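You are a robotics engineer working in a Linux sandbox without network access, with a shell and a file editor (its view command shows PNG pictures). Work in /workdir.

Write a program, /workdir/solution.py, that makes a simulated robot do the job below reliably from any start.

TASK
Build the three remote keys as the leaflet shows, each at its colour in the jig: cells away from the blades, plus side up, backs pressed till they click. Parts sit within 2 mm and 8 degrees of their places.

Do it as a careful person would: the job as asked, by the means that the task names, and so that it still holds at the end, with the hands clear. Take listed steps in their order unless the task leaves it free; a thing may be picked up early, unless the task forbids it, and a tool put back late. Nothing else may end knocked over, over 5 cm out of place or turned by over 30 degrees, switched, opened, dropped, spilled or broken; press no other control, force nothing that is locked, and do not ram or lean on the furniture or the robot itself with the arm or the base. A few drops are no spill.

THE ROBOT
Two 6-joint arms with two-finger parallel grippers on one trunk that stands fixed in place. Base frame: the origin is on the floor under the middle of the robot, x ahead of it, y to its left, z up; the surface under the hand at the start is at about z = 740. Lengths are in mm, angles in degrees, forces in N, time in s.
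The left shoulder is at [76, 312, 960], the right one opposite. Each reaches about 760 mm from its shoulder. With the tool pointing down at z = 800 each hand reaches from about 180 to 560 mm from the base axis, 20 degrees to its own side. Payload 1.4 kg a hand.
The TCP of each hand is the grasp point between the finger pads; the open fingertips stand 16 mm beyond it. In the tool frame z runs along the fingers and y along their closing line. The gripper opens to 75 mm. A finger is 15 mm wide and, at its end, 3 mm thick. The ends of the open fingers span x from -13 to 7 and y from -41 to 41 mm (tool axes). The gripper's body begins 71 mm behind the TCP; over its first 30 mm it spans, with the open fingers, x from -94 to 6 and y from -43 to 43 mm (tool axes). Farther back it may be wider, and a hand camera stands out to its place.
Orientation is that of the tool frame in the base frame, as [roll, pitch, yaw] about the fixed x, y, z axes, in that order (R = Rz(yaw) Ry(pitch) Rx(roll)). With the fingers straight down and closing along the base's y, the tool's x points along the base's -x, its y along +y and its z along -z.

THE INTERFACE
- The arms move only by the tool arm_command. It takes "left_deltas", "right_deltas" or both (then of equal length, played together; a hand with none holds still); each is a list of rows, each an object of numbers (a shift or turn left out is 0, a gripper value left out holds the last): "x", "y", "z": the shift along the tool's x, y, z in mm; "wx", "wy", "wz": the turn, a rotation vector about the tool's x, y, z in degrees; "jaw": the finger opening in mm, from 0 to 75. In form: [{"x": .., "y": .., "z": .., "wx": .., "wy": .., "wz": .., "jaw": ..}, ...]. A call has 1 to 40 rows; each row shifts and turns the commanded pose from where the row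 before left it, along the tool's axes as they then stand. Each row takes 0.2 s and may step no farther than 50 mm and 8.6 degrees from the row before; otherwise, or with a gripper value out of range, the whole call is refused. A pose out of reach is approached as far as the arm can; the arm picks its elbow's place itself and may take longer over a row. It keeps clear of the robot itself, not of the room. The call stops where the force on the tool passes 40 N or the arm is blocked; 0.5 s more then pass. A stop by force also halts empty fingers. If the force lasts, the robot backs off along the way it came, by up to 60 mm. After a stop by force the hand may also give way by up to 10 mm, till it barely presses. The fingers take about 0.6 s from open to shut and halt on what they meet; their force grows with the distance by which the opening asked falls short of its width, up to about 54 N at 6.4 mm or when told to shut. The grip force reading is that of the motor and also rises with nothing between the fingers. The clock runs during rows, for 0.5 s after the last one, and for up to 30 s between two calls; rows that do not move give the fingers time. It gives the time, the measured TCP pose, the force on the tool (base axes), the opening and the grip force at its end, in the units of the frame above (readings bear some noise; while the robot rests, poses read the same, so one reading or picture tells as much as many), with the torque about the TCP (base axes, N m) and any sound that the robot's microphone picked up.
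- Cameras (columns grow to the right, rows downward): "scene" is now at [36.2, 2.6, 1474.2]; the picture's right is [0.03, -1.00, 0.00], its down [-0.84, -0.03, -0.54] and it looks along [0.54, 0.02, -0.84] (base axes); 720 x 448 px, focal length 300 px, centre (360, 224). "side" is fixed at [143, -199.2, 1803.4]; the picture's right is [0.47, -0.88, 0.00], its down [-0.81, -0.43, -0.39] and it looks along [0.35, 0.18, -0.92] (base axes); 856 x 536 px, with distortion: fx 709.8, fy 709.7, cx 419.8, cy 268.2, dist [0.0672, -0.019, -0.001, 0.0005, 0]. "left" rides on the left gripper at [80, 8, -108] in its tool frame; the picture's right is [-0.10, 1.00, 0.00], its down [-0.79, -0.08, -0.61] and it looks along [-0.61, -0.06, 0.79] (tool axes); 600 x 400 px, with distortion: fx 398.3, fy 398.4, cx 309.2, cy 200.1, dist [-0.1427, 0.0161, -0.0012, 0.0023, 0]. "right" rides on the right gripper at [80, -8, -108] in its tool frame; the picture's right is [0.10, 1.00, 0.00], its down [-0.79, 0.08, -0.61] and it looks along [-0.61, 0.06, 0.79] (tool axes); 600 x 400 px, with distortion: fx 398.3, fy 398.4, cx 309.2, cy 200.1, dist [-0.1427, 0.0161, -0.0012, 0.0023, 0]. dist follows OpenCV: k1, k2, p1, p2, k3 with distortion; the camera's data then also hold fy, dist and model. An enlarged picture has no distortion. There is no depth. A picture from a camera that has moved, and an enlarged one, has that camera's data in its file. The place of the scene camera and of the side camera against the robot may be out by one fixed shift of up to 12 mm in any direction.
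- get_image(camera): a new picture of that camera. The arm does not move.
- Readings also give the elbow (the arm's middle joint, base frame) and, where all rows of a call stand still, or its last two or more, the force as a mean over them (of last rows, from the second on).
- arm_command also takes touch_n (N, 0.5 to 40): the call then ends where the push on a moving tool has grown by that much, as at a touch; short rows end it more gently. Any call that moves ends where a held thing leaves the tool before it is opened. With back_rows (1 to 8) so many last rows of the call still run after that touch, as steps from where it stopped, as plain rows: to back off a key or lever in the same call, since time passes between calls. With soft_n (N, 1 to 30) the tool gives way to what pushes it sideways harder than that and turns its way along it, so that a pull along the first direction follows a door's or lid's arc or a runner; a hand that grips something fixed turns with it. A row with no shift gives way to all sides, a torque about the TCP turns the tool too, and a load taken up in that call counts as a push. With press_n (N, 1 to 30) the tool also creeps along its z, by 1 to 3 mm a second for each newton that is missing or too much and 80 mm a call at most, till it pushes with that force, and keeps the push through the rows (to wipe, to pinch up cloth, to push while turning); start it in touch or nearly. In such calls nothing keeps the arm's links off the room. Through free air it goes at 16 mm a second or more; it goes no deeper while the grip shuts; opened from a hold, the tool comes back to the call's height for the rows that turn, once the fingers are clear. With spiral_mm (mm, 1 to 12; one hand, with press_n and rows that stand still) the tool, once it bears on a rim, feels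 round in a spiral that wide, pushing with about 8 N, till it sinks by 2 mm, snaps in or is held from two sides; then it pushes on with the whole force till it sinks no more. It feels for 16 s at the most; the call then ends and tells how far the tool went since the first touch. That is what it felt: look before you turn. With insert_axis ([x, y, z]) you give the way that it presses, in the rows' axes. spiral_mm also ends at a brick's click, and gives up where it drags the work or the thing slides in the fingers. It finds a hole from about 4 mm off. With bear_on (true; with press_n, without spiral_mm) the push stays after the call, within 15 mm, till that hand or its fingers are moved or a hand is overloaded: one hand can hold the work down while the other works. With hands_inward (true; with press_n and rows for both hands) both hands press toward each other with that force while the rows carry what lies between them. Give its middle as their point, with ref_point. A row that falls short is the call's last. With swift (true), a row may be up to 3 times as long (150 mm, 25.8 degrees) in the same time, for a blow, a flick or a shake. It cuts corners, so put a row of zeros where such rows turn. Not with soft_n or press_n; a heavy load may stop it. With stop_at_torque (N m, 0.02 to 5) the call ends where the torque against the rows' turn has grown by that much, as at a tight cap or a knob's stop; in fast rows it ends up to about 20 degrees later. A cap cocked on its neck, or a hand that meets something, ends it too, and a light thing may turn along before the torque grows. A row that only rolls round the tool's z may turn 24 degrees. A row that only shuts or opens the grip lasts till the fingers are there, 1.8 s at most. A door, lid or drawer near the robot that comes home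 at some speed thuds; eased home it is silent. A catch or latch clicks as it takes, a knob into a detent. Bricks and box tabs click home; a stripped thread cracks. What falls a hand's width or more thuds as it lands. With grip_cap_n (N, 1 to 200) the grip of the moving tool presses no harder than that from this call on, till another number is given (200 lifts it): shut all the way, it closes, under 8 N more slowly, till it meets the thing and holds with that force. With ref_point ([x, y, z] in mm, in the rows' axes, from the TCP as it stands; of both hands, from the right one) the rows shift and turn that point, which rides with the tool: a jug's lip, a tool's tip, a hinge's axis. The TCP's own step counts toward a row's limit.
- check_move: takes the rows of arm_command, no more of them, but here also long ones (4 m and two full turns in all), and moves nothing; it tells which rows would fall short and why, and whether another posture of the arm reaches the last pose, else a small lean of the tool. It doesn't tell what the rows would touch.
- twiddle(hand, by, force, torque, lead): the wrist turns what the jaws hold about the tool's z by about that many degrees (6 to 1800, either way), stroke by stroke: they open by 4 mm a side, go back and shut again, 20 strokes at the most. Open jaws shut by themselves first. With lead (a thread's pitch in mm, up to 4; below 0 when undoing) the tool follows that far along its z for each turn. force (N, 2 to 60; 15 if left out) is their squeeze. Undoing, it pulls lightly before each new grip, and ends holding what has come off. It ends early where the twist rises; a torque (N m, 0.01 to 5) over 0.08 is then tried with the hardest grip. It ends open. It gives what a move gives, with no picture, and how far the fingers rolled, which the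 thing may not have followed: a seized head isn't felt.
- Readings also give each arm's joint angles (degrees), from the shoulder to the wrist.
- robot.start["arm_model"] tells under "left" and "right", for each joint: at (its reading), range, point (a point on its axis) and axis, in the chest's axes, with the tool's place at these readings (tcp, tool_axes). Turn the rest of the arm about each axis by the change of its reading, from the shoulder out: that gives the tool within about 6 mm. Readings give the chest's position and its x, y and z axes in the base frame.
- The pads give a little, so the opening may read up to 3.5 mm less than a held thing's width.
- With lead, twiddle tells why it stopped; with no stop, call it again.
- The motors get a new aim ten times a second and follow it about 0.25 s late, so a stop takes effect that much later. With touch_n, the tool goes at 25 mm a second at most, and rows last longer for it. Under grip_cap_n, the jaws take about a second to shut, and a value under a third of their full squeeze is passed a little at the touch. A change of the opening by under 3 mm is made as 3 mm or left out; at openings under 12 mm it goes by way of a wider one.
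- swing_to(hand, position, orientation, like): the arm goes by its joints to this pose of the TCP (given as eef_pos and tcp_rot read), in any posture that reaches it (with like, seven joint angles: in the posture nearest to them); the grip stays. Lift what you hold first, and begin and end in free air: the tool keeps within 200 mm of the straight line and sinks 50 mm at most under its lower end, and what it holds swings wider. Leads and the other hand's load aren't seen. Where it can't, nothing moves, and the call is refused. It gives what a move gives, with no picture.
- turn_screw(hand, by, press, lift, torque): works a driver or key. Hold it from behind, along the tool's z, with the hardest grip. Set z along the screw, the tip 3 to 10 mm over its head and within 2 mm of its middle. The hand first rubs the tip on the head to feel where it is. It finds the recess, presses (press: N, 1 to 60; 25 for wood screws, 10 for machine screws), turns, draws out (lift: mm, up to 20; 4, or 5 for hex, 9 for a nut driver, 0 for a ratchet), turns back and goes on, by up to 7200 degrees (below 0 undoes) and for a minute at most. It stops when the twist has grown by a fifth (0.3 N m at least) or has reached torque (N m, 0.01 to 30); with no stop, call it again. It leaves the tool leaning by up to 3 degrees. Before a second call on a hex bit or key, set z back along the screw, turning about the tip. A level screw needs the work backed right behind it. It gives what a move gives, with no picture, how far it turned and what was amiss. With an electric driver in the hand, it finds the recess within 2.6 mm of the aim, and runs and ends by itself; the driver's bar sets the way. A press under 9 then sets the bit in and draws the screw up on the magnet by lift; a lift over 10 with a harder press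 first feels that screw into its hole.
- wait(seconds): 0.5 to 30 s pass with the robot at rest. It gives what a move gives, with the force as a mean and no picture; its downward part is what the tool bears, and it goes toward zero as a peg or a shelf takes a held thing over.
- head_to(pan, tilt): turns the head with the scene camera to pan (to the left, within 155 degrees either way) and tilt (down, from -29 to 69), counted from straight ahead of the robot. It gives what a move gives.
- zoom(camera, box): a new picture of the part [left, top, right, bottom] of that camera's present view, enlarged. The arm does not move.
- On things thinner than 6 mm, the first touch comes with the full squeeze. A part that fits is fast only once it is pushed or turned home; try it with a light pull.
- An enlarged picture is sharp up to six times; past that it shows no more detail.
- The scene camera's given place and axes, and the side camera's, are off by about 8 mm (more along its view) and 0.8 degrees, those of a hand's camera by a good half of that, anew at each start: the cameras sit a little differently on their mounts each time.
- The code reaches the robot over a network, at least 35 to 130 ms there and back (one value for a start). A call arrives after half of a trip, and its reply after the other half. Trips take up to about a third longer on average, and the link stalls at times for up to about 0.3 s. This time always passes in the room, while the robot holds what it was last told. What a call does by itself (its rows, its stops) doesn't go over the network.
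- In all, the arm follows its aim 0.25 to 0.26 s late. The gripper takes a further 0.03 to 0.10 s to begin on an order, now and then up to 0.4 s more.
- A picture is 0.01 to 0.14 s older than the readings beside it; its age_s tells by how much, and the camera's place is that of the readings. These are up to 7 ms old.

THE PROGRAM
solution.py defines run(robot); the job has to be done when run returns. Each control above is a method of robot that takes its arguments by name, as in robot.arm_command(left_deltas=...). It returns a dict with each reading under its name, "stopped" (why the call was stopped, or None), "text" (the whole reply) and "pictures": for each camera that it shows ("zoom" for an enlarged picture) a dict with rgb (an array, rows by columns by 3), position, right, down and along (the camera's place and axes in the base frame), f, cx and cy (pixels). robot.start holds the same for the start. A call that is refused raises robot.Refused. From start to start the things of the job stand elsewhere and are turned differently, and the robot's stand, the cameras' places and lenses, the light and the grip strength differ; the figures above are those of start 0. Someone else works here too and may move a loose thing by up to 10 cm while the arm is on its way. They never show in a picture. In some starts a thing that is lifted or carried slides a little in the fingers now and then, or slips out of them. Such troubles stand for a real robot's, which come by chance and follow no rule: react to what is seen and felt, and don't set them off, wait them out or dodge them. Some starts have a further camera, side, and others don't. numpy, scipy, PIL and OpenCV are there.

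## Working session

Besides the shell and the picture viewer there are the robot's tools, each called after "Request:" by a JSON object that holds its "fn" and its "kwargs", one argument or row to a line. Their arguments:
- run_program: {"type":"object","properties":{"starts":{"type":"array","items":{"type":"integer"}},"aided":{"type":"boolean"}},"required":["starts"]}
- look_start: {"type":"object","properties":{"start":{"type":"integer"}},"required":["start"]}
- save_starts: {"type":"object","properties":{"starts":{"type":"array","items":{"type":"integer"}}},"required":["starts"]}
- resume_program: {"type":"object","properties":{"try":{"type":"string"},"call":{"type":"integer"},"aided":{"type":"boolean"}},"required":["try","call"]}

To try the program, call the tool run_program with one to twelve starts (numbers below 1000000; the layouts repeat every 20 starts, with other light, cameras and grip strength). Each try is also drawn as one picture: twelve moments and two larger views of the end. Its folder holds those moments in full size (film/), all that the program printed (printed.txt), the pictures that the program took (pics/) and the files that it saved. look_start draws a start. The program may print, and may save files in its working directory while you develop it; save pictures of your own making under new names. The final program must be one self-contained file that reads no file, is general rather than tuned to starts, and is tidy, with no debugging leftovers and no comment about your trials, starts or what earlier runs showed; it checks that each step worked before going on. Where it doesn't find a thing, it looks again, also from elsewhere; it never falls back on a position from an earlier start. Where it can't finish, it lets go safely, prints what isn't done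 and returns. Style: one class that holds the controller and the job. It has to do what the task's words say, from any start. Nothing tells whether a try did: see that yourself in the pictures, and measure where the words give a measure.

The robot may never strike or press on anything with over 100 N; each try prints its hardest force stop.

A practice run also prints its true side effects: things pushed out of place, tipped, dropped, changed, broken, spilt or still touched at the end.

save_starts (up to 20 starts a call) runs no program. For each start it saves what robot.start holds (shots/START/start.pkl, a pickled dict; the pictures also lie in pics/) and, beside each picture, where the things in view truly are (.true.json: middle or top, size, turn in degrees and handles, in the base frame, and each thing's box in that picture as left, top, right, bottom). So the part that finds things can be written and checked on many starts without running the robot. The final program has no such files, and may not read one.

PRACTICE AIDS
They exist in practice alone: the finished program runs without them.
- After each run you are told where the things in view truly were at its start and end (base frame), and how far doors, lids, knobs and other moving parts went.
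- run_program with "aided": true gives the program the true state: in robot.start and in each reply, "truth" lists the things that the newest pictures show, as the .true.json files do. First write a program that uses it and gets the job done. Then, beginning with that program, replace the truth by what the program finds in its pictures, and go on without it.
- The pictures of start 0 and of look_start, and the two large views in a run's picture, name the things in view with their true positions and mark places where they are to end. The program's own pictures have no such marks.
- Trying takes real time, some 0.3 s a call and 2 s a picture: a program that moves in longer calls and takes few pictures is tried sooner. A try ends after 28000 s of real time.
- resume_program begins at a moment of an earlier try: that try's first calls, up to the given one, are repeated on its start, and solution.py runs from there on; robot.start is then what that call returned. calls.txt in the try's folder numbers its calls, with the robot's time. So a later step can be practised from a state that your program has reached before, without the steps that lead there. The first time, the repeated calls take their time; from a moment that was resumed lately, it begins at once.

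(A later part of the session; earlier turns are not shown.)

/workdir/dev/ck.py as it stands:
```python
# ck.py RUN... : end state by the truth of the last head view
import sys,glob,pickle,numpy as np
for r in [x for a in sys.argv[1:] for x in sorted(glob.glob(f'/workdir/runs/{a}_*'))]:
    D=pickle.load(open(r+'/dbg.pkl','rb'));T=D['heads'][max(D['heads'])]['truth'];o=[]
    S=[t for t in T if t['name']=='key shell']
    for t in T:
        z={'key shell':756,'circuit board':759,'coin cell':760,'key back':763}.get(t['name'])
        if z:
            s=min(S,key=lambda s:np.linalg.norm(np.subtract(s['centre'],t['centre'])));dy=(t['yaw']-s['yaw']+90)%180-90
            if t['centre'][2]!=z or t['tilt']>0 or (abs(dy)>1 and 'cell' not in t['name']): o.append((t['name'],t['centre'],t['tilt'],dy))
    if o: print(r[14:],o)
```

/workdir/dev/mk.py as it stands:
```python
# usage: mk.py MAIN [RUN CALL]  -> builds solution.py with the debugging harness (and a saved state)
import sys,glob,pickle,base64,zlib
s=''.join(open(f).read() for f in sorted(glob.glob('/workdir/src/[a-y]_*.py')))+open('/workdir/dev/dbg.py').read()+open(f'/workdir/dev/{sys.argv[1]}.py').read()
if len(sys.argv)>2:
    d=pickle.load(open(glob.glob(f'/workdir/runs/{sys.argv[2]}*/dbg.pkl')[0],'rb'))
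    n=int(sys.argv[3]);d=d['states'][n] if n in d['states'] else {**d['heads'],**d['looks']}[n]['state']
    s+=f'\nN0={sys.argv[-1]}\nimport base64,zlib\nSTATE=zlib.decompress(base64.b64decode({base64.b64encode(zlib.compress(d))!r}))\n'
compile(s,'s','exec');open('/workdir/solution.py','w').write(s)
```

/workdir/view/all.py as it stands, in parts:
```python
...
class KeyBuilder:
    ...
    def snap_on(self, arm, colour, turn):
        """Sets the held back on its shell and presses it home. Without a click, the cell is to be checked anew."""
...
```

View /workdir/view/a.png

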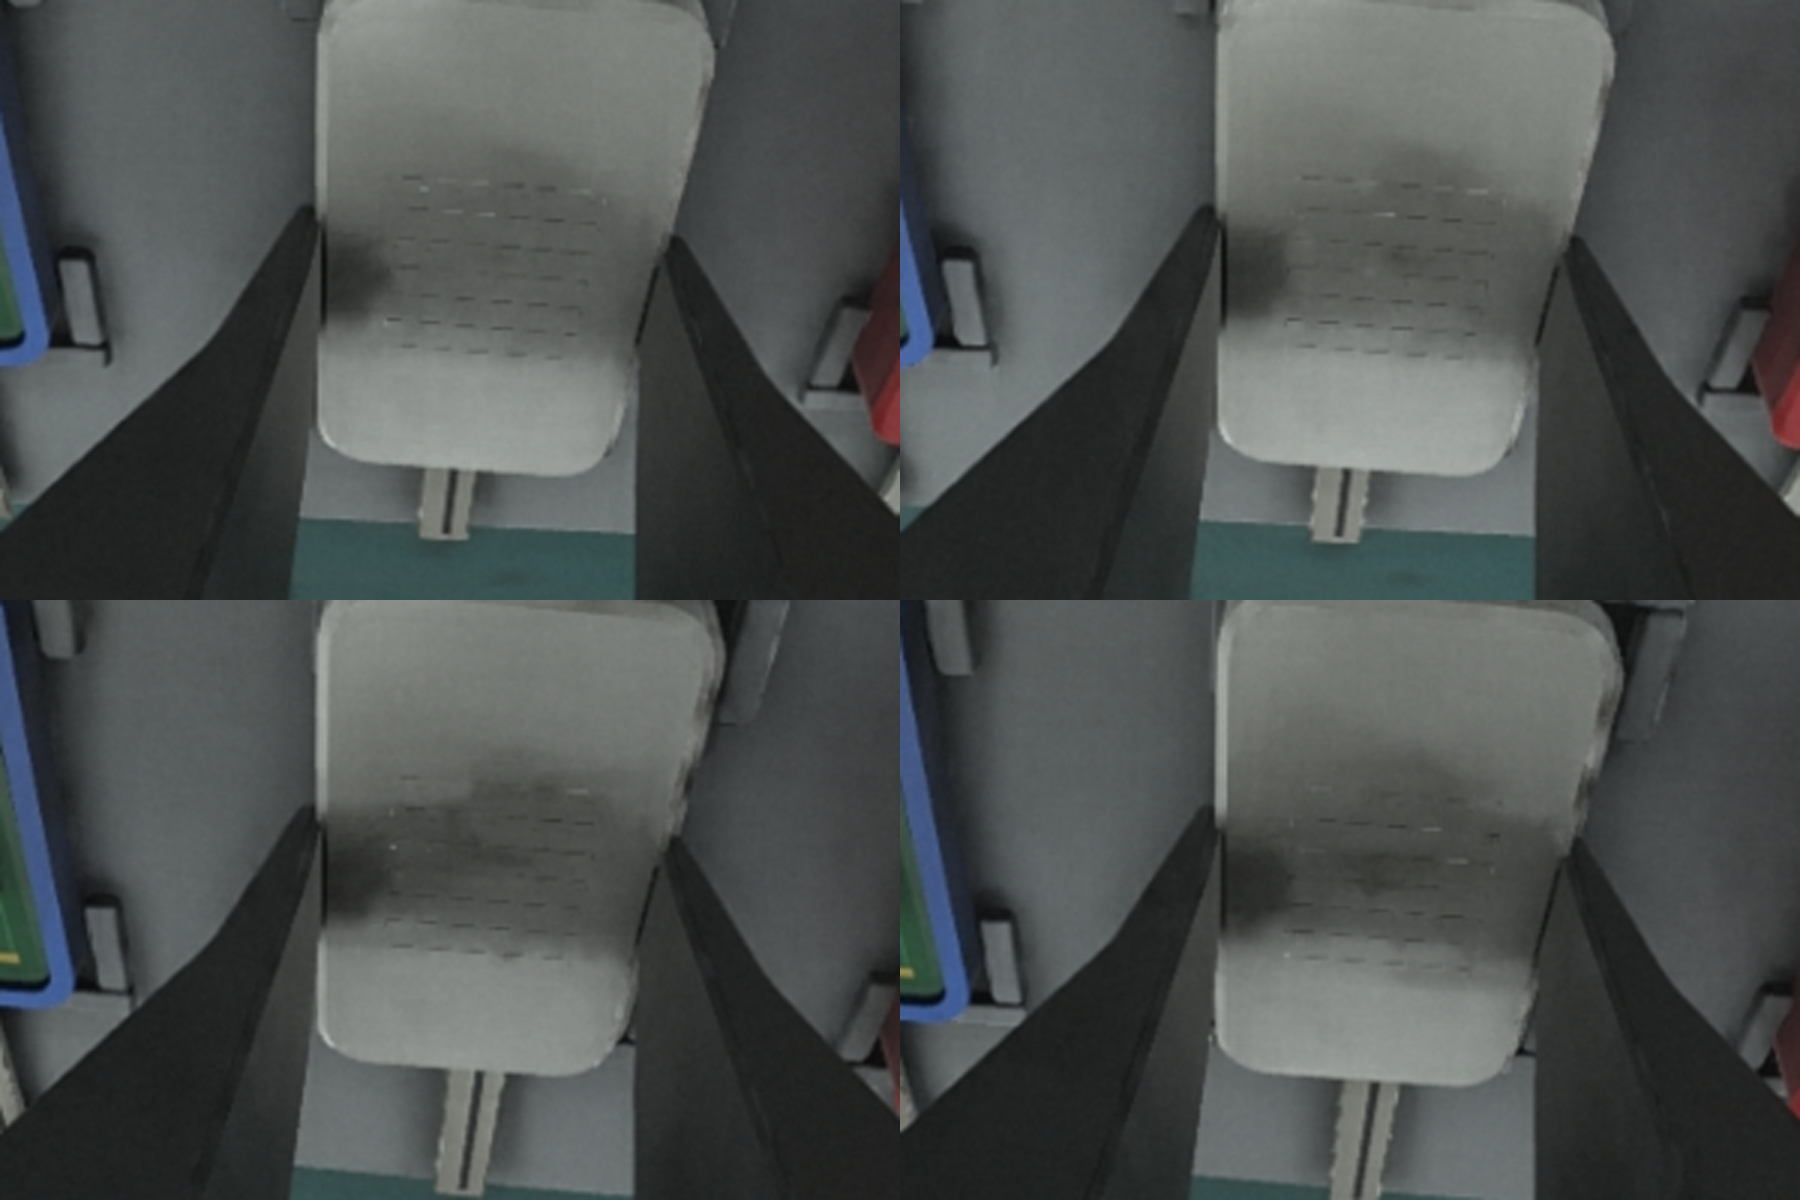

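```bash
cd /workdir && python3 dev/mk.py m1; for r in 060 061 062 063 064 065 071; do echo $r $(cat runs/${r}_*/log.txt 2>/dev/null| grep -c "  SNAP_ON") $(cat runs/${r}_*/log.txt 2>/dev/null| grep -c "TROUBLE snap_on.*click"); done
```

```text
060 0 0
061 0 0
062 3 0
063 37 1
064 36 0
065 24 0
071 24 0
```

Request:
{"fn": "run_program", "kwargs": {
  "starts": [242,243,244,245,246,247,248,249,250,251,252,253],
  "aided": true
}}

```text
start 242: the program ran to its end; ended at 763 s after 740 calls; force stops 0; side effects: none; picture: runs/073_start242/film.png
truly, at the start (base frame, mm): key shell middle [479.0, 232.0, 759.0], turned -88.0 degrees; circuit board middle [461.0, -199.0, 759.0], turned -90.0 degrees; coin cell middle [575.0, 270.0, 748.0], turned -92.0 degrees; key shell middle [480.0, 160.0, 759.0], turned -86.0 degrees; circuit board middle [460.0, -263.0, 759.0], turned -90.0 degrees; coin cell middle [573.0, 227.0, 757.0], turned -90.0 degrees; key shell middle [478.0, 298.0, 759.0], turned -91.0 degrees; circuit board middle [471.0, -321.0, 759.0], turned -86.0 degrees; coin cell middle [570.0, 172.0, 754.0], turned -91.0 degrees; key back middle [575.0, -387.0, 747.0], turned -165.0 degrees; key back middle [551.0, -199.0, 754.0], turned -90.0 degrees; key back middle [550.0, -263.0, 754.0], turned -90.0 degrees; leaflet middle [760.0, -1.0, 873.0], turned -84.0 degrees
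truly, at the end (base frame, mm): key shell middle [501.0, 57.0, 756.0], turned -90.0 degrees; circuit board middle [481.0, 57.0, 759.0], turned -89.0 degrees; coin cell middle [466.0, 57.0, 760.0], turned 69.0 degrees; key shell middle [501.0, -18.0, 756.0], turned -90.0 degrees; circuit board middle [480.0, -93.0, 759.0], turned -90.0 degrees; coin cell middle [466.0, -19.0, 760.0], turned -130.0 degrees; key shell middle [500.0, -93.0, 756.0], turned -90.0 degrees; circuit board middle [481.0, -19.0, 759.0], turned -90.0 degrees; coin cell middle [465.0, -93.0, 760.0], turned -164.0 degrees; key back middle [481.0, 57.0, 763.0], turned -90.0 degrees; key back middle [481.0, -18.0, 763.0], turned -90.0 degrees; key back middle [480.0, -93.0, 763.0], turned -90.0 degrees
fit_part: stopped in row 9 (left hand): the held thing left the tool; the commanded pose is now the measured one
fit_part: a shell is not where it was
fit_part: a pose is out of reach

start 243: the program ran to its end; ended at 959 s after 859 calls; force stops 0; side effects: none; picture: runs/073_start243/film.png
truly, at the start (base frame, mm): key shell middle [441.0, 305.0, 759.0], turned -84.0 degrees; circuit board middle [472.0, -120.0, 759.0], turned -84.0 degrees; coin cell middle [531.0, 365.0, 752.0], turned -84.0 degrees; key shell middle [448.0, 241.0, 759.0], turned -84.0 degrees; circuit board middle [479.0, -184.0, 759.0], turned -84.0 degrees; coin cell middle [536.0, 316.0, 757.0], turned -84.0 degrees; key shell middle [447.0, 365.0, 759.0], turned -88.0 degrees; circuit board middle [486.0, -247.0, 759.0], turned -84.0 degrees; coin cell middle [536.0, 270.0, 748.0], turned -101.0 degrees; key back middle [607.0, -364.0, 744.0], turned 24.0 degrees; key back middle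 [662.0, -119.0, 744.0], turned -160.0 degrees; key back middle [645.0, -234.0, 748.0], turned 99.0 degrees
truly, at the end (base frame, mm): key shell middle [484.0, 139.0, 756.0], turned -84.0 degrees; circuit board middle [464.0, 138.0, 759.0], turned -84.0 degrees; coin cell middle [466.0, -15.0, 760.0], turned -69.0 degrees; key shell middle [492.0, 65.0, 756.0], turned -84.0 degrees; circuit board middle [473.0, 63.0, 759.0], turned -83.0 degrees; coin cell middle [449.0, 137.0, 760.0], turned 167.0 degrees; key shell middle [500.0, -11.0, 756.0], turned -84.0 degrees; circuit board middle [481.0, -13.0, 759.0], turned -83.0 degrees; coin cell middle [457.0, 62.0, 760.0], turned -146.0 degrees; key back middle [464.0, 137.0, 763.0], turned 96.0 degrees; key back middle [472.0, 63.0, 763.0], turned -83.0 degrees; key back middle [480.0, -13.0, 763.0], turned 96.0 degrees
fit_part: the board of the red key doesn't go home

start 244: the program ran to its end; ended at 877 s after 819 calls; force stops 0; side effects: none; picture: runs/073_start244/film.png
truly, at the start (base frame, mm): key shell middle [458.0, 299.0, 759.0], turned -84.0 degrees; circuit board middle [486.0, -126.0, 759.0], turned -84.0 degrees; coin cell middle [549.0, 364.0, 754.0], turned -89.0 degrees; key shell middle [470.0, 233.0, 759.0], turned -75.0 degrees; circuit board middle [489.0, -188.0, 759.0], turned -82.0 degrees; coin cell middle [551.0, 306.0, 757.0], turned -79.0 degrees; key shell middle [456.0, 370.0, 759.0], turned -85.0 degrees; circuit board middle [499.0, -253.0, 759.0], turned -84.0 degrees; coin cell middle [560.0, 245.0, 757.0], turned -84.0 degrees; key back middle [704.0, -185.0, 744.0], turned 49.0 degrees; key back middle [623.0, -65.0, 748.0], turned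 -64.0 degrees; key back middle [582.0, -180.0, 754.0], turned -84.0 degrees
truly, at the end (base frame, mm): key shell middle [499.0, 133.0, 756.0], turned -84.0 degrees; circuit board middle [488.0, 56.0, 759.0], turned -84.0 degrees; coin cell middle [480.0, -21.0, 760.0], turned -64.0 degrees; key shell middle [507.0, 59.0, 756.0], turned -84.0 degrees; circuit board middle [495.0, -19.0, 759.0], turned -84.0 degrees; coin cell middle [466.0, 131.0, 760.0], turned 164.0 degrees; key shell middle [515.0, -17.0, 756.0], turned -84.0 degrees; circuit board middle [480.0, 132.0, 759.0], turned -84.0 degrees; coin cell middle [473.0, 55.0, 760.0], turned -117.0 degrees; key back middle [479.0, 131.0, 763.0], turned 96.0 degrees; key back middle [487.0, 57.0, 763.0], turned -84.0 degrees; key back middle [495.0, -19.0, 763.0], turned -84.0 degrees
fit_part: a back is not where it was
fit_part: the red back doesn't click

start 245: the program ran to its end; ended at 876 s after 863 calls; force stops 0; side effects: none; picture: runs/073_start245/film.png
truly, at the start (base frame, mm): key shell middle [489.0, 202.0, 759.0], turned -93.0 degrees; circuit board middle [455.0, -222.0, 759.0], turned -93.0 degrees; coin cell middle [585.0, 252.0, 754.0], turned -104.0 degrees; key shell middle [484.0, 132.0, 759.0], turned -97.0 degrees; circuit board middle [449.0, -281.0, 759.0], turned -93.0 degrees; coin cell middle [578.0, 183.0, 748.0], turned -98.0 degrees; key shell middle [490.0, 259.0, 759.0], turned -94.0 degrees; circuit board middle [458.0, -346.0, 759.0], turned -95.0 degrees; coin cell middle [573.0, 131.0, 754.0], turned -83.0 degrees; key back middle [539.0, -354.0, 754.0], turned -93.0 degrees; key back middle [583.0, -137.0, 751.0], turned 64.0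 degrees; key back middle [542.0, -290.0, 754.0], turned -93.0 degrees
truly, at the end (base frame, mm): key shell middle [506.0, 31.0, 756.0], turned -93.0 degrees; circuit board middle [486.0, 32.0, 759.0], turned -92.0 degrees; coin cell middle [468.0, -41.0, 760.0], turned 3.0 degrees; key shell middle [503.0, -43.0, 756.0], turned -93.0 degrees; circuit board middle [479.0, -117.0, 759.0], turned -93.0 degrees; coin cell middle [470.0, 32.0, 760.0], turned 78.0 degrees; key shell middle [500.0, -118.0, 756.0], turned -93.0 degrees; circuit board middle [483.0, -42.0, 759.0], turned -92.0 degrees; coin cell middle [464.0, -116.0, 760.0], turned 70.0 degrees; key back middle [486.0, 32.0, 763.0], turned -93.0 degrees; key back middle [483.0, -42.0, 763.0], turned 87.0 degrees; key back middle [480.0, -117.0, 763.0], turned -93.0 degrees
fit_part: the arm has fallen short

start 246: the program ran to its end; ended at 787 s after 709 calls; force stops 0; side effects: none; picture: runs/073_start246/film.png
truly, at the start (base frame, mm): key shell middle [443.0, 243.0, 759.0], turned -90.0 degrees; circuit board middle [473.0, -191.0, 759.0], turned -91.0 degrees; coin cell middle [544.0, 304.0, 757.0], turned -80.0 degrees; key shell middle [465.0, 175.0, 759.0], turned -82.0 degrees; circuit board middle [465.0, -248.0, 759.0], turned -98.0 degrees; coin cell middle [550.0, 238.0, 755.0], turned -96.0 degrees; key shell middle [448.0, 310.0, 759.0], turned -92.0 degrees; circuit board middle [463.0, -313.0, 759.0], turned -87.0 degrees; coin cell middle [550.0, 181.0, 757.0], turned -87.0 degrees; key back middle [692.0, -272.0, 744.0], turned 65.0 degrees; key back middle [544.0, -120.0, 753.0], turned 119.0 degrees; key back middle [549.0, -245.0, 754.0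], turned -87.0 degrees
truly, at the end (base frame, mm): key shell middle [484.0, 73.0, 756.0], turned -87.0 degrees; circuit board middle [464.0, 72.0, 759.0], turned -87.0 degrees; coin cell middle [449.0, 71.0, 760.0], turned 163.0 degrees; key shell middle [487.0, -3.0, 756.0], turned -87.0 degrees; circuit board middle [470.0, -79.0, 759.0], turned -87.0 degrees; coin cell middle [456.0, -80.0, 760.0], turned -99.0 degrees; key shell middle [491.0, -78.0, 756.0], turned -87.0 degrees; circuit board middle [468.0, -5.0, 759.0], turned -87.0 degrees; coin cell middle [454.0, -6.0, 760.0], turned 51.0 degrees; key back middle [464.0, 72.0, 763.0], turned 93.0 degrees; key back middle [467.0, -4.0, 763.0], turned 93.0 degrees; key back middle [471.0, -79.0, 763.0], turned -87.0 degrees
fit_part: a pose is out of reach
fit_part: stopped in row 7 (left hand): the held thing left the tool; the commanded pose is now the measured one

start 247: the program ran to its end; ended at 728 s after 700 calls; force stops 0; side effects: none; picture: runs/073_start247/film.png
truly, at the start (base frame, mm): key shell middle [462.0, 122.0, 759.0], turned -93.0 degrees; circuit board middle [428.0, -303.0, 759.0], turned -93.0 degrees; coin cell middle [551.0, 170.0, 748.0], turned -94.0 degrees; key shell middle [453.0, 60.0, 759.0], turned -95.0 degrees; circuit board middle [437.0, -370.0, 759.0], turned -93.0 degrees; coin cell middle [547.0, 96.0, 748.0], turned -90.0 degrees; key shell middle [472.0, 185.0, 759.0], turned -93.0 degrees; circuit board middle [421.0, -431.0, 759.0], turned -93.0 degrees; coin cell middle [545.0, 56.0, 748.0], turned -97.0 degrees; key back middle [549.0, -521.0, 744.0], turned -163.0 degrees; key back middle [581.0, -323.0, 748.0],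 turned 23.0 degrees; key back middle [577.0, -430.0, 748.0], turned -34.0 degrees
truly, at the end (base frame, mm): key shell middle [483.0, -51.0, 756.0], turned -93.0 degrees; circuit board middle [458.0, -124.0, 759.0], turned -93.0 degrees; coin cell middle [449.0, -48.0, 760.0], turned -34.0 degrees; key shell middle [478.0, -125.0, 756.0], turned -93.0 degrees; circuit board middle [454.0, -200.0, 759.0], turned -93.0 degrees; coin cell middle [439.0, -199.0, 760.0], turned -108.0 degrees; key shell middle [474.0, -200.0, 756.0], turned -93.0 degrees; circuit board middle [463.0, -49.0, 759.0], turned -93.0 degrees; coin cell middle [443.0, -123.0, 760.0], turned -117.0 degrees; key back middle [463.0, -49.0, 763.0], turned -93.0 degrees; key back middle [458.0, -124.0, 763.0], turned 87.0 degrees; key back middle [454.0, -199.0, 763.0], turned 87.0 degrees
fit_part: a cell is not where it was

start 248: the program ran to its end; ended at 786 s after 698 calls; force stops 0; side effects: none; picture: runs/073_start248/film.png
truly, at the start (base frame, mm): key shell middle [503.0, 278.0, 759.0], turned -100.0 degrees; circuit board middle [450.0, -140.0, 759.0], turned -95.0 degrees; coin cell middle [606.0, 337.0, 757.0], turned -98.0 degrees; key shell middle [499.0, 218.0, 759.0], turned -95.0 degrees; circuit board middle [461.0, -205.0, 759.0], turned -96.0 degrees; coin cell middle [587.0, 275.0, 752.0], turned -92.0 degrees; key shell middle [511.0, 346.0, 759.0], turned -95.0 degrees; circuit board middle [437.0, -268.0, 759.0], turned -95.0 degrees; coin cell middle [595.0, 210.0, 757.0], turned -91.0 degrees; key back middle [420.0, -362.0, 744.0], turned -156.0 degrees; key back middle [539.0, -149.0, 754.0], turned -95.0 degrees; key back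 middle [651.0, -192.0, 744.0], turned 180.0 degrees; leaflet middle [736.0, 75.0, 873.0], turned -94.0 degrees
truly, at the end (base frame, mm): key shell middle [513.0, 111.0, 756.0], turned -95.0 degrees; circuit board middle [494.0, 112.0, 759.0], turned -95.0 degrees; coin cell middle [472.0, 39.0, 760.0], turned -140.0 degrees; key shell middle [506.0, 35.0, 756.0], turned -95.0 degrees; circuit board middle [479.0, -38.0, 759.0], turned -95.0 degrees; coin cell middle [465.0, -36.0, 760.0], turned 77.0 degrees; key shell middle [499.0, -39.0, 756.0], turned -95.0 degrees; circuit board middle [487.0, 37.0, 759.0], turned -96.0 degrees; coin cell middle [479.0, 114.0, 760.0], turned 9.0 degrees; key back middle [493.0, 113.0, 763.0], turned -95.0 degrees; key back middle [486.0, 37.0, 763.0], turned -95.0 degrees; key back middle [479.0, -37.0, 763.0], turned -95.0 degrees
fit_part: the blue back has come off again
fit_part: a pose is out of reach

start 249: the program ran to its end; ended at 814 s after 739 calls; force stops 0; side effects: none; picture: runs/073_start249/film.png
truly, at the start (base frame, mm): key shell middle [494.0, 129.0, 759.0], turned -91.0 degrees; circuit board middle [437.0, -301.0, 759.0], turned -93.0 degrees; coin cell middle [583.0, 181.0, 752.0], turned -107.0 degrees; key shell middle [504.0, 66.0, 759.0], turned -97.0 degrees; circuit board middle [434.0, -360.0, 759.0], turned -95.0 degrees; coin cell middle [576.0, 135.0, 748.0], turned -96.0 degrees; key shell middle [502.0, 190.0, 759.0], turned -95.0 degrees; circuit board middle [428.0, -423.0, 759.0], turned -95.0 degrees; coin cell middle [586.0, 71.0, 748.0], turned -96.0 degrees; key back middle [485.0, -513.0, 744.0], turned 42.0 degrees; key back middle [530.0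, -305.0, 754.0], turned -95.0 degrees; key back middle [710.0, -426.0, 744.0], turned 38.0 degrees
truly, at the end (base frame, mm): key shell middle [504.0, -46.0, 756.0], turned -95.0 degrees; circuit board middle [478.0, -118.0, 759.0], turned -95.0 degrees; coin cell middle [456.0, -193.0, 760.0], turned 82.0 degrees; key shell middle [497.0, -120.0, 756.0], turned -95.0 degrees; circuit board middle [470.0, -194.0, 759.0], turned -95.0 degrees; coin cell middle [471.0, -42.0, 760.0], turned -111.0 degrees; key shell middle [490.0, -195.0, 756.0], turned -95.0 degrees; circuit board middle [485.0, -43.0, 759.0], turned -95.0 degrees; coin cell middle [463.0, -117.0, 760.0], turned -73.0 degrees; key back middle [484.0, -44.0, 763.0], turned 85.0 degrees; key back middle [477.0, -118.0, 763.0], turned -95.0 degrees; key back middle [470.0, -193.0, 763.0], turned 85.0 degrees

start 250: the program ran to its end; ended at 884 s after 831 calls; force stops 0; side effects: none; picture: runs/073_start250/film.png
truly, at the start (base frame, mm): key shell middle [541.0, 91.0, 759.0], turned -90.0 degrees; circuit board middle [495.0, -332.0, 759.0], turned -94.0 degrees; coin cell middle [639.0, 149.0, 757.0], turned -94.0 degrees; key shell middle [523.0, 33.0, 759.0], turned -96.0 degrees; circuit board middle [491.0, -396.0, 759.0], turned -94.0 degrees; coin cell middle [634.0, 103.0, 748.0], turned -85.0 degrees; key shell middle [549.0, 155.0, 759.0], turned -88.0 degrees; circuit board middle [493.0, -455.0, 759.0], turned -90.0 degrees; coin cell middle [633.0, 42.0, 748.0], turned -99.0 degrees; key back middle [708.0, -447.0, 744.0], turned 17.0 degrees; key back middle [600.0, -216.0, 756.0], turned 7.0 degrees; key back middle [581.0, -402.0, 754.0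], turned -94.0 degrees
truly, at the end (base frame, mm): key shell middle [551.0, -80.0, 756.0], turned -94.0 degrees; circuit board middle [521.0, -228.0, 759.0], turned -93.0 degrees; coin cell middle [517.0, -79.0, 760.0], turned -116.0 degrees; key shell middle [547.0, -155.0, 756.0], turned -94.0 degrees; circuit board middle [528.0, -153.0, 759.0], turned -94.0 degrees; coin cell middle [513.0, -152.0, 760.0], turned -63.0 degrees; key shell middle [541.0, -230.0, 756.0], turned -94.0 degrees; circuit board middle [532.0, -79.0, 759.0], turned -93.0 degrees; coin cell middle [505.0, -228.0, 760.0], turned -126.0 degrees; key back middle [532.0, -79.0, 763.0], turned 86.0 degrees; key back middle [527.0, -154.0, 763.0], turned 86.0 degrees; key back middle [521.0, -228.0, 763.0], turned -94.0 degrees

start 251: the program ran to its end; ended at 753 s after 718 calls; force stops 0; side effects: none; picture: runs/073_start251/film.png
truly, at the start (base frame, mm): key shell middle [457.0, 239.0, 759.0], turned -88.0 degrees; circuit board middle [455.0, -187.0, 759.0], turned -88.0 degrees; coin cell middle [551.0, 306.0, 757.0], turned -88.0 degrees; key shell middle [446.0, 182.0, 759.0], turned -88.0 degrees; circuit board middle [456.0, -247.0, 759.0], turned -95.0 degrees; coin cell middle [555.0, 220.0, 748.0], turned -88.0 degrees; key shell middle [460.0, 299.0, 759.0], turned -94.0 degrees; circuit board middle [472.0, -309.0, 759.0], turned -86.0 degrees; coin cell middle [555.0, 178.0, 757.0], turned -88.0 degrees; key back middle [573.0, -439.0, 744.0], turned 139.0 degrees; key back middle [601.0, -161.0, 747.0], turned 53.0 degrees; key back middle [707.0, -283.0, 744.0], turned -126.0 degrees
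truly, at the end (base frame, mm): key shell middle [487.0, 70.0, 756.0], turned -88.0 degrees; circuit board middle [467.0, 70.0, 759.0], turned -88.0 degrees; coin cell middle [452.0, 69.0, 760.0], turned -173.0 degrees; key shell middle [489.0, -4.0, 756.0], turned -88.0 degrees; circuit board middle [472.0, -80.0, 759.0], turned -88.0 degrees; coin cell middle [453.0, -6.0, 760.0], turned -125.0 degrees; key shell middle [491.0, -81.0, 756.0], turned -88.0 degrees; circuit board middle [469.0, -6.0, 759.0], turned -88.0 degrees; coin cell middle [457.0, -81.0, 760.0], turned -125.0 degrees; key back middle [467.0, 69.0, 763.0], turned 92.0 degrees; key back middle [469.0, -5.0, 763.0], turned 92.0 degrees; key back middle [471.0, -81.0, 763.0], turned -88.0 degrees

start 252: the program ran to its end; ended at 818 s after 762 calls; force stops 0; side effects: none; picture: runs/073_start252/film.png
truly, at the start (base frame, mm): key shell middle [501.0, 129.0, 759.0], turned -87.0 degrees; circuit board middle [481.0, -302.0, 759.0], turned -91.0 degrees; coin cell middle [592.0, 184.0, 754.0], turned -85.0 degrees; key shell middle [507.0, 65.0, 759.0], turned -88.0 degrees; circuit board middle [484.0, -371.0, 759.0], turned -98.0 degrees; coin cell middle [582.0, 129.0, 748.0], turned -86.0 degrees; key shell middle [512.0, 193.0, 759.0], turned -98.0 degrees; circuit board middle [483.0, -424.0, 759.0], turned -91.0 degrees; coin cell middle [598.0, 53.0, 757.0], turned -91.0 degrees; key back middle [688.0, -320.0, 744.0], turned 166.0 degrees; key back middle [578.0, -193.0, 756.0], turned -50.0 degrees; key back middle [570.0, -367.0, 754.0], turned -91.0 degrees
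truly, at the end (base frame, mm): key shell middle [525.0, -47.0, 756.0], turned -91.0 degrees; circuit board middle [503.0, -197.0, 759.0], turned -90.0 degrees; coin cell middle [489.0, -196.0, 760.0], turned 100.0 degrees; key shell middle [524.0, -122.0, 756.0], turned -91.0 degrees; circuit board middle [505.0, -122.0, 759.0], turned -91.0 degrees; coin cell middle [491.0, -46.0, 760.0], turned -112.0 degrees; key shell middle [523.0, -197.0, 756.0], turned -91.0 degrees; circuit board middle [506.0, -47.0, 759.0], turned -91.0 degrees; coin cell middle [490.0, -121.0, 760.0], turned -110.0 degrees; key back middle [505.0, -47.0, 763.0], turned -91.0 degrees; key back middle [504.0, -122.0, 763.0], turned -91.0 degrees; key back middle [503.0, -197.0, 763.0], turned -92.0 degrees
fit_part: a cell is not where it was

start 253: the program ran to its end; ended at 968 s after 938 calls; force stops 0; side effects: none; picture: runs/073_start253/film.png
truly, at the start (base frame, mm): key shell middle [484.0, 160.0, 759.0], turned -85.0 degrees; circuit board middle [475.0, -264.0, 759.0], turned -89.0 degrees; coin cell middle [570.0, 204.0, 748.0], turned -81.0 degrees; key shell middle [486.0, 98.0, 759.0], turned -89.0 degrees; circuit board middle [476.0, -328.0, 759.0], turned -89.0 degrees; coin cell middle [581.0, 163.0, 757.0], turned -89.0 degrees; key shell middle [477.0, 228.0, 759.0], turned -87.0 degrees; circuit board middle [476.0, -392.0, 759.0], turned -89.0 degrees; coin cell middle [574.0, 115.0, 748.0], turned -87.0 degrees; key back middle [655.0, -307.0, 744.0], turned 139.0 degrees; key back middle [580.0, -182.0, 754.0], turned 86.0 degrees; key back middle [566.0, -327.0, 754.0], turned -89.0 degrees
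truly, at the end (base frame, mm): key shell middle [511.0, -9.0, 756.0], turned -89.0 degrees; circuit board middle [494.0, -159.0, 759.0], turned -89.0 degrees; coin cell middle [477.0, -9.0, 760.0], turned -68.0 degrees; key shell middle [512.0, -83.0, 756.0], turned -89.0 degrees; circuit board middle [492.0, -9.0, 759.0], turned -89.0 degrees; coin cell middle [478.0, -83.0, 760.0], turned -112.0 degrees; key shell middle [514.0, -159.0, 756.0], turned -89.0 degrees; circuit board middle [493.0, -83.0, 759.0], turned -90.0 degrees; coin cell middle [479.0, -159.0, 760.0], turned -97.0 degrees; key back middle [491.0, -9.0, 763.0], turned 91.0 degrees; key back middle [492.0, -84.0, 763.0], turned 91.0 degrees; key back middle [494.0, -159.0, 763.0], turned -89.0 degrees
fit_part: the board of the red key doesn't go home
fit_part: the shell of the red key has left its place
fit_part: the fingers don't get down to a cell
```

```bash
cd /workdir && dev/sm 073; python3 dev/ck.py 073; for s in 242 246 248; do grep -B9 -m1 "TROUBLE.*out of reach" runs/073_start$s/log.txt | cut -c1-220; echo; done; grep -B9 -m1 "TROUBLE.*fallen short" runs/073_start245/log.txt | cut -c1-400; grep -B22 -m1 "TROUBLE.*come off" runs/073_start248/log.txt | cut -c1-200
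```

```text
== 073_start242 |17 shR |42 shW |75 shB SD !91 SLIP |101 shB SD !129 a shell is not where it was |139 shB |180 boR |217 boW (251 sl3.7 xy3.0,-0.1 0.62/0.94) N |270 boB |315 ceR (349 sl0.2 xy1.8,-0.7 0.97/1.0) N |362 ceW !395 a pose is out of reach SD |421 boW (455 sl0.4 xy-0.2,-0.4 0.67/0.67) |465 ceW (467 sl3.2 xy1.4,1.0 0.97/1.0) N |480 ceB SD N |569 baR P14 |638 baW P11 |682 baB P11 END 730
== 073_start243 |17 shR T48:2.5[-1.3 2.1 1.9] |53 shW |86 shB |144 boR T180:2.9[-3.3 -4.4 3.8] (185 sl10.6 xy1.0,-1.1 0.38/0.78) N (204 sl9.8 xy0.1,-0.8 0.33/0.77) N (224 sl10.2 xy0.6,-1.0 0.38/0.81) N (243 sl9.2 xy0.2,-3.4 0.35/0.83) N (260 sl9.3 xy0.2,-2.7 0.37/0.81) !260 the board of the red key doesn't go home |270 boR (272 sl8.3 xy0.0,-2.7 0.6/0.91) N |292 boW |325 boB |364 ceR N (413 sl4.5 xy-0.3,1.1 0.97/0.98) |414 ceW (494 sl5.0 xy-0.3,0.7 0.9/0.88) N (508 sl4.8 xy-0.4,0.7 0.91/0.9) |509 ceB SD (580 sl0.8 xy1.5,-0.0 0.98/1.0) N |603 baR SD T673:2.5[-1.5 2.1 0.8] P11 |684 baW SD P11 (763 sl0.9 xy-0.0,0.5 0.82/0.88) |763 baB P11 END 849
== 073_start244 |17 shR |48 shW |84 shB |133 boR SD |189 boW |223 boB |265 ceR N |328 ceW N (369 sl4.0 xy-0.9,0.9 0.99/0.97) |370 ceB SD N |457 baR DRAG SEARCH SD !526 a back is not where it was |536 baR !577 the red back doesn't click SD |597 ceR (599 sl8.3 xy0.9,0.4 0.69/1.0) N |626 baW SD T685:2.5[-1.8 2.5 1.3] P11 (696 sl4.7 xy-0.2,0.4 0.95/0.83) |696 baB SD P11 |766 baR P14 END 809
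== 073_start245 |17 shR |45 shW |74 shB SD T139:2.5[-1.2 -0.8 1.9] |154 boR |183 boW (223 sl3.8 xy5.3,1.3 0.55/0.84) N |239 boB |281 ceR N (343 sl3.9 xy-1.1,0.7 0.96/0.99) |344 ceW SD N |420 ceB SD (483 sl6.6 xy-0.1,-0.2 0.73/1.0) N |509 baR T541:2.9[-2.3 -1.7 0.9] P11 |552 baW SD !589 the arm has fallen short |599 baW P17 |695 baB P23 (827 sl3.8 xy1.7,1.4 0.51/0.94) N (853 sl10.9 xy0.8,0.5 0.86/0.79) END 853
== 073_start246 |17 shR |53 shW |90 shB |138 boR !172 a pose is out of reach SD |196 boR |230 boW |262 boB |307 ceR (335 sl1.7 xy1.4,-0.9 0.99/1.0) N (347 sl4.0 xy-0.9,0.8 0.99/0.98) |348 ceW (379 sl0.9 xy1.5,-0.7 1.0/0.99) N |392 ceB SD (479 sl0.7 xy1.6,0.5 0.97/1.0) N |503 baR SD SD !549 SLIP |559 baR P11 |609 baW P11 |653 baB P11 END 699
== 073_start247 |17 shR |52 shW |86 shB SD |152 boR (182 sl0.5 xy0.5,0.4 0.82/0.9) |182 boW T212:2.9[-1.7 -2.4 2.3] |217 boB |259 ceR !264 a cell is not where it was |275 ceR (342 sl3.4 xy0.1,0.6 0.92/0.99) N (357 sl3.4 xy0.1,0.5 0.87/0.99) |358 ceW (430 sl7.0 xy-0.0,0.9 0.76/1.0) N |446 ceB (518 sl11.6 xy-0.3,-1.6 0.42/0.98) N |545 baR P11 |590 baW P11 (637 sl9.3 xy-0.2,-0.2 0.92/0.83) |637 baB T678:2.5[-3.2 -0.9 0.9] P14 END 690
== 073_start248 |17 shR |45 shW |76 shB |114 boR T146:2.5[-2.5 2.1 1.2] |151 boW |190 boB |226 ceR (284 sl11.2 xy-0.3,0.0 0.67/0.99) N |300 ceW (339 sl2.5 xy1.2,-0.8 0.99/1.0) N (354 sl4.7 xy-0.7,0.2 0.95/0.93) |355 ceB SD (421 sl2.2 xy1.3,0.7 0.93/0.99) N |447 baR SD P11 |513 baW T549:2.9[-2.4 -2.3 1.8] P11 |560 baB T600:2.9[-2.7 -2.7 0.5] P8 608:pop !609 the blue back has come off again |619 baB !623 a pose is out of reach |634 baB P11 END 688
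== 073_start249 |17 shR |50 shW |91 shB SD |151 boR |181 boW |217 boB |258 ceR (320 sl6.6 xy1.0,-0.9 0.69/0.93) N |340 ceW (413 sl10.3 xy0.7,-1.2 0.57/0.98) N (430 sl6.5 xy0.5,-0.9 0.59/0.99) N |445 ceB SD N |529 baR P11 |572 baW SEARCH P11 (622 sl8.5 xy-0.1,-0.6 0.91/0.88) |622 baB DRAG SEARCH SD P11 END 729
== 073_start250 |17 shR SD |79 shW |114 shB SD SD |206 boR |240 boW |270 boB T304:2.9[-2.2 -2.3 2.7] |319 ceR (358 sl7.5 xy-0.9,0.5 0.75/0.99) N |374 ceW N (489 sl2.1 xy-1.1,1.4 0.98/0.98) |490 ceB SD (576 sl4.0 xy-0.3,0.2 0.95/0.98) N (588 sl4.5 xy-0.3,0.2 0.9/0.97) |599 baR DRAG SEARCH SD P11 |715 baW T746:2.9[-3.1 -2.8 1.4] P11 (757 sl4.6 xy0.1,-0.5 0.79/0.89) |757 baB SD T810:2.5[-1.1 -1.8 1.2] P11 END 821
== 073_start251 |17 shR |56 shW |90 shB |141 boR |172 boW T198:2.9[-1.6 -2.4 2.1] |203 boB T233:2.9[-2.6 -2.2 2.3] |248 ceR N |296 ceW N |371 ceB N (425 sl2.6 xy-0.7,1.3 0.93/0.99) |436 baR P14 |507 baW SD T583:2.9[-2.0 1.8 1.1] P11 (594 sl4.5 xy-0.3,0.4 0.94/0.83) |594 baB DRAG SEARCH SD T696:2.9[-3.0 -3.5 -0.0] P14 END 708
== 073_start252 |17 shR T51:2.5[-1.2 2.0 1.3] |56 shW |90 shB SD SD |181 boR |214 boW |246 boB |287 ceR (359 sl12.0 xy-0.4,0.8 0.66/1.0) N |375 ceW (427 sl8.9 xy0.5,0.4 0.65/0.99) N |444 ceB SD !480 a cell is not where it was |490 ceB (552 sl3.7 xy1.3,0.2 0.95/1.0) N |578 baR SD P11 |655 baW P11 (702 sl4.5 xy-0.1,-0.6 0.91/0.8) |702 baB T741:2.5[-1.7 -2.3 0.6] P11 (752 sl9.8 xy-0.2,-0.6 0.8/0.86) END 752
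== 073_start253 |17 shR |44 shW |86 shB SD SD |170 boR T199:2.9[-0.2 -2.6 2.7] (204 sl8.5 xy3.5,1.9 0.22/0.92) !204 the board of the red key doesn't go home |214 boR SD !249 the shell of the red key has left its place SD |269 shR |320 boW |355 boB |386 boR |422 ceR !445 the fingers don't get down to a cell |456 ceR N (559 sl2.5 xy-0.9,1.3 1.0/0.99) |560 ceW (618 sl11.2 xy-0.4,0.3 0.65/0.97) N |637 ceB (715 sl6.6 xy0.8,0.3 0.54/1.0) N (732 sl2.8 xy-0.6,2.5 0.94/0.96) N |761 baR SD T829:2.9[-1.7 -2.1 1.3] P11 |840 baW P11 (884 sl4.9 xy-0.2,-0.6 0.93/0.88) |884 baB P14 END 928
377    look l cam 0.87/128/1 jump 1.0 0.1 cell 0.66 [570.4 225.1 755.0 0.0 -0.0 -153.3]F
377    servo 0 left [-0.1 -0.5 -0.1 0.0 0.1 -0.1] F [-0.1 -0.2 -1.3]
378    jaw 16.5 18.6 14.4
380    look l cam 0.97/105/1 jump 0.3 0.1 held 0.72 [-4.1 0.2 -16.9 -6.7 -6.7 -124.7] at [565.8 226.3 792.8 5.6 1.9 -138.5]
381   INSERT left white 180
382    look l cam 0.85/746/1 jump 1.4 0.3 held 0.61 [-4.1 0.3 -16.9 -6.6 -6.6 -124.7] at [461.8 -17.1 795.6 -0.1 0.1 -179.4]
384    look l cam 0.85/659/1 jump 0.6 0.2 held 0.66 [-4.2 0.3 -16.9 -6.6 -6.5 -124.7] at [463.0 -18.1 770.2 -0.2 0.1 -179.4]
394    servo 10 left [0.4 0.6 1.2 0.2 0.2 0.1] F [-6.0 5.4 -0.4]
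395    look l cam 0.70/645/2 jump 0.6 0.1 held 0.71 [-0.3 -0.3 -21.1 -4.5 -4.6 -132.4] at [466.7 -23.6 762.1 0.9 2.6 173.0]
395    TROUBLE insert a pose is out of reach

153    look r cam 0.86/384/2 jump 4.8 0.6 held 0.68 [4.8 -12.2 -22.3 -11.9 9.0 -55.7] at [456.4 50.9 794.0 -0.3 -0.1 2.9]
155    look r cam 0.87/340/1 jump 0.5 0.1 held 0.67 [4.8 -12.3 -22.3 -11.9 9.0 -55.9] at [463.7 58.4 768.5 0.1 -0.1 2.9]
155    TUCK_IN right red 0
157     servo 2 left [0.7 -0.4 -1.5 -0.3 -0.1 -0.1] F [7.2 6.8 -2.5]
158     look r cam 0.89/330/1 jump 1.1 0.1 held 0.71 [5.6 -12.2 -22.6 -10.0 7.5 -55.7] at [463.4 62.4 760.0 4.1 -2.9 3.1]
165     servo 7 left [0.6 0.6 1.0 0.0 0.0 0.2] F [-7.8 -8.0 0.0]
166     look r cam 0.84/334/1 jump 1.6 0.2 held 0.72 [5.6 -12.2 -22.6 -10.0 7.4 -55.7] at [465.1 61.7 763.7 2.7 -1.5 3.3]
171     servo 5 left [0.2 0.5 -1.3 0.1 -0.2 -0.0] F [2.8 2.8 -0.9]
172     look r cam 0.86/326/1 jump 1.1 0.1 held 0.74 [6.9 -12.1 -22.9 -5.7 4.3 -55.3] at [463.9 62.8 759.2 6.8 -4.5 2.9]
172     TROUBLE tuck_in a pose is out of reach

608     jaw 80.0 74.9 0.0
609   TROUBLE fit_part the blue back has come off again
609  RECOVER
609   SURVEY
619  FIT_PART back blue
619   PICK back8 
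619    plan 43 right turn 180 tool [464.9 -28.3 778.5 1.0 -10.7 -5.3] w 38 0.1s
621    look r cam 0.81/295/1 jump 3.3 0.4 back 0.72 [466.9 -28.5 759.5 -0.1 4.4 176.0]
623    look r cam 0.75/331/1 jump 2.6 0.3 back 0.84 [469.6 -28.6 759.8 0.1 1.2 -3.7]
623    TROUBLE pick a pose is out of reach

565    jaw 34.5 37.5 19.8
567    look r cam 0.74/118/1 jump 0.6 0.2 held 0.74 [-6.8 -0.1 -15.6 -2.1 44.5 -0.5] at [554.4 -136.7 790.9 -7.4 8.8 -32.3]
567   SET_DOWN right 
569    look r cam 0.61/486/2 jump 1.1 0.7 held 0.68 [-6.8 -0.1 -15.6 -2.0 44.5 -0.5] at [309.5 -34.5 792.4 -0.0 0.5 -32.4]
570    servo 1 left [-0.2 -0.2 0.1 0.2 0.1 0.1] F [-0.8 0.5 1.8]
571    look r cam 0.48/577/2 jump 1.2 0.2 held 0.85 [-6.9 -0.5 -15.4 -3.1 44.4 -2.2] at [331.2 -43.4 752.0 0.4 0.0 -33.9]
577    servo 6 left [-0.4 -0.2 1.4 -0.4 0.0 0.6] F [0.7 4.4 3.9]
577    LET_GO right 8
578     jaw 46.0 46.2 0.1
589    TROUBLE set_down the arm has fallen short
578    jaw 64.5 67.2 20.8
580    look r cam 0.00/0/0 jump 0.1 0.2 held 0.79 [-9.0 -0.2 -21.0 29.4 2.0 89.0] at [624.2 -182.1 783.7 -0.9 1.1 88.9]
581   INSERT right blue 180
582    look r cam 0.77/546/1 jump 0.4 0.2 held 0.77 [-9.1 -0.2 -21.0 29.9 1.9 89.1] at [463.3 -38.1 791.0 0.5 -0.3 175.0]
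584    look r cam 0.67/447/2 jump 0.7 0.1 held 0.75 [-9.1 -0.1 -21.0 29.7 1.8 89.1] at [469.0 -28.0 773.4 -0.2 0.2 175.1]
584    SNAP_ON right blue 180
584     TUCK_IN right blue 180
590      servo 6 left [-0.6 0.1 0.1 -0.0 0.1 -0.0] F [3.5 1.6 0.8]
591      look r cam 0.64/392/2 jump 0.2 0.0 held 0.80 [-9.1 -0.1 -21.0 29.5 1.8 89.1] at [467.0 -28.1 764.9 -2.0 0.7 175.0]
591      servo 0 left [-0.4 0.0 0.2 0.2 0.1 0.1] F [3.5 1.6 0.8]
592      servo 1 left [-0.8 -0.2 0.3 0.0 0.3 0.1] F [2.0 0.2 1.4]
593      look r cam 0.60/376/2 jump 0.4 0.1 held 0.82 [-9.0 -0.1 -21.0 29.3 1.8 89.1] at [466.9 -28.7 761.3 -1.8 0.7 175.0]
600      tucked 2.9 [-2.7 -2.7 0.5]
602     jaw 60.0 67.0 53.0
603     SOUND heard: snap ['stopped', 'text', 'time', 'chest position', 'chest axes', 'head pan, tilt', 'heard', 'truth', 'pictures']
603     pressed 8 [0.8 0.8 7.0]
604     push 14 [-4.3 -1.0 11.8]
605     push 20 [-3.4 -1.7 19.0]
607     look r cam 0.63/375/2 jump 1.1 0.2 held 0.60 [-9.0 -0.2 -20.9 29.5 1.8 89.1] at [466.3 -28.0 758.3 -1.0 0.7 174.9]
607    LET_GO right 12
608     SOUND heard: pop ['stopped', 'text', 'time', 'chest position', 'chest axes', 'head pan, tilt', 'heard', 'truth', 'pictures']
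608     jaw 80.0 74.9 0.0
609   TROUBLE fit_part the blue back has come off again
```

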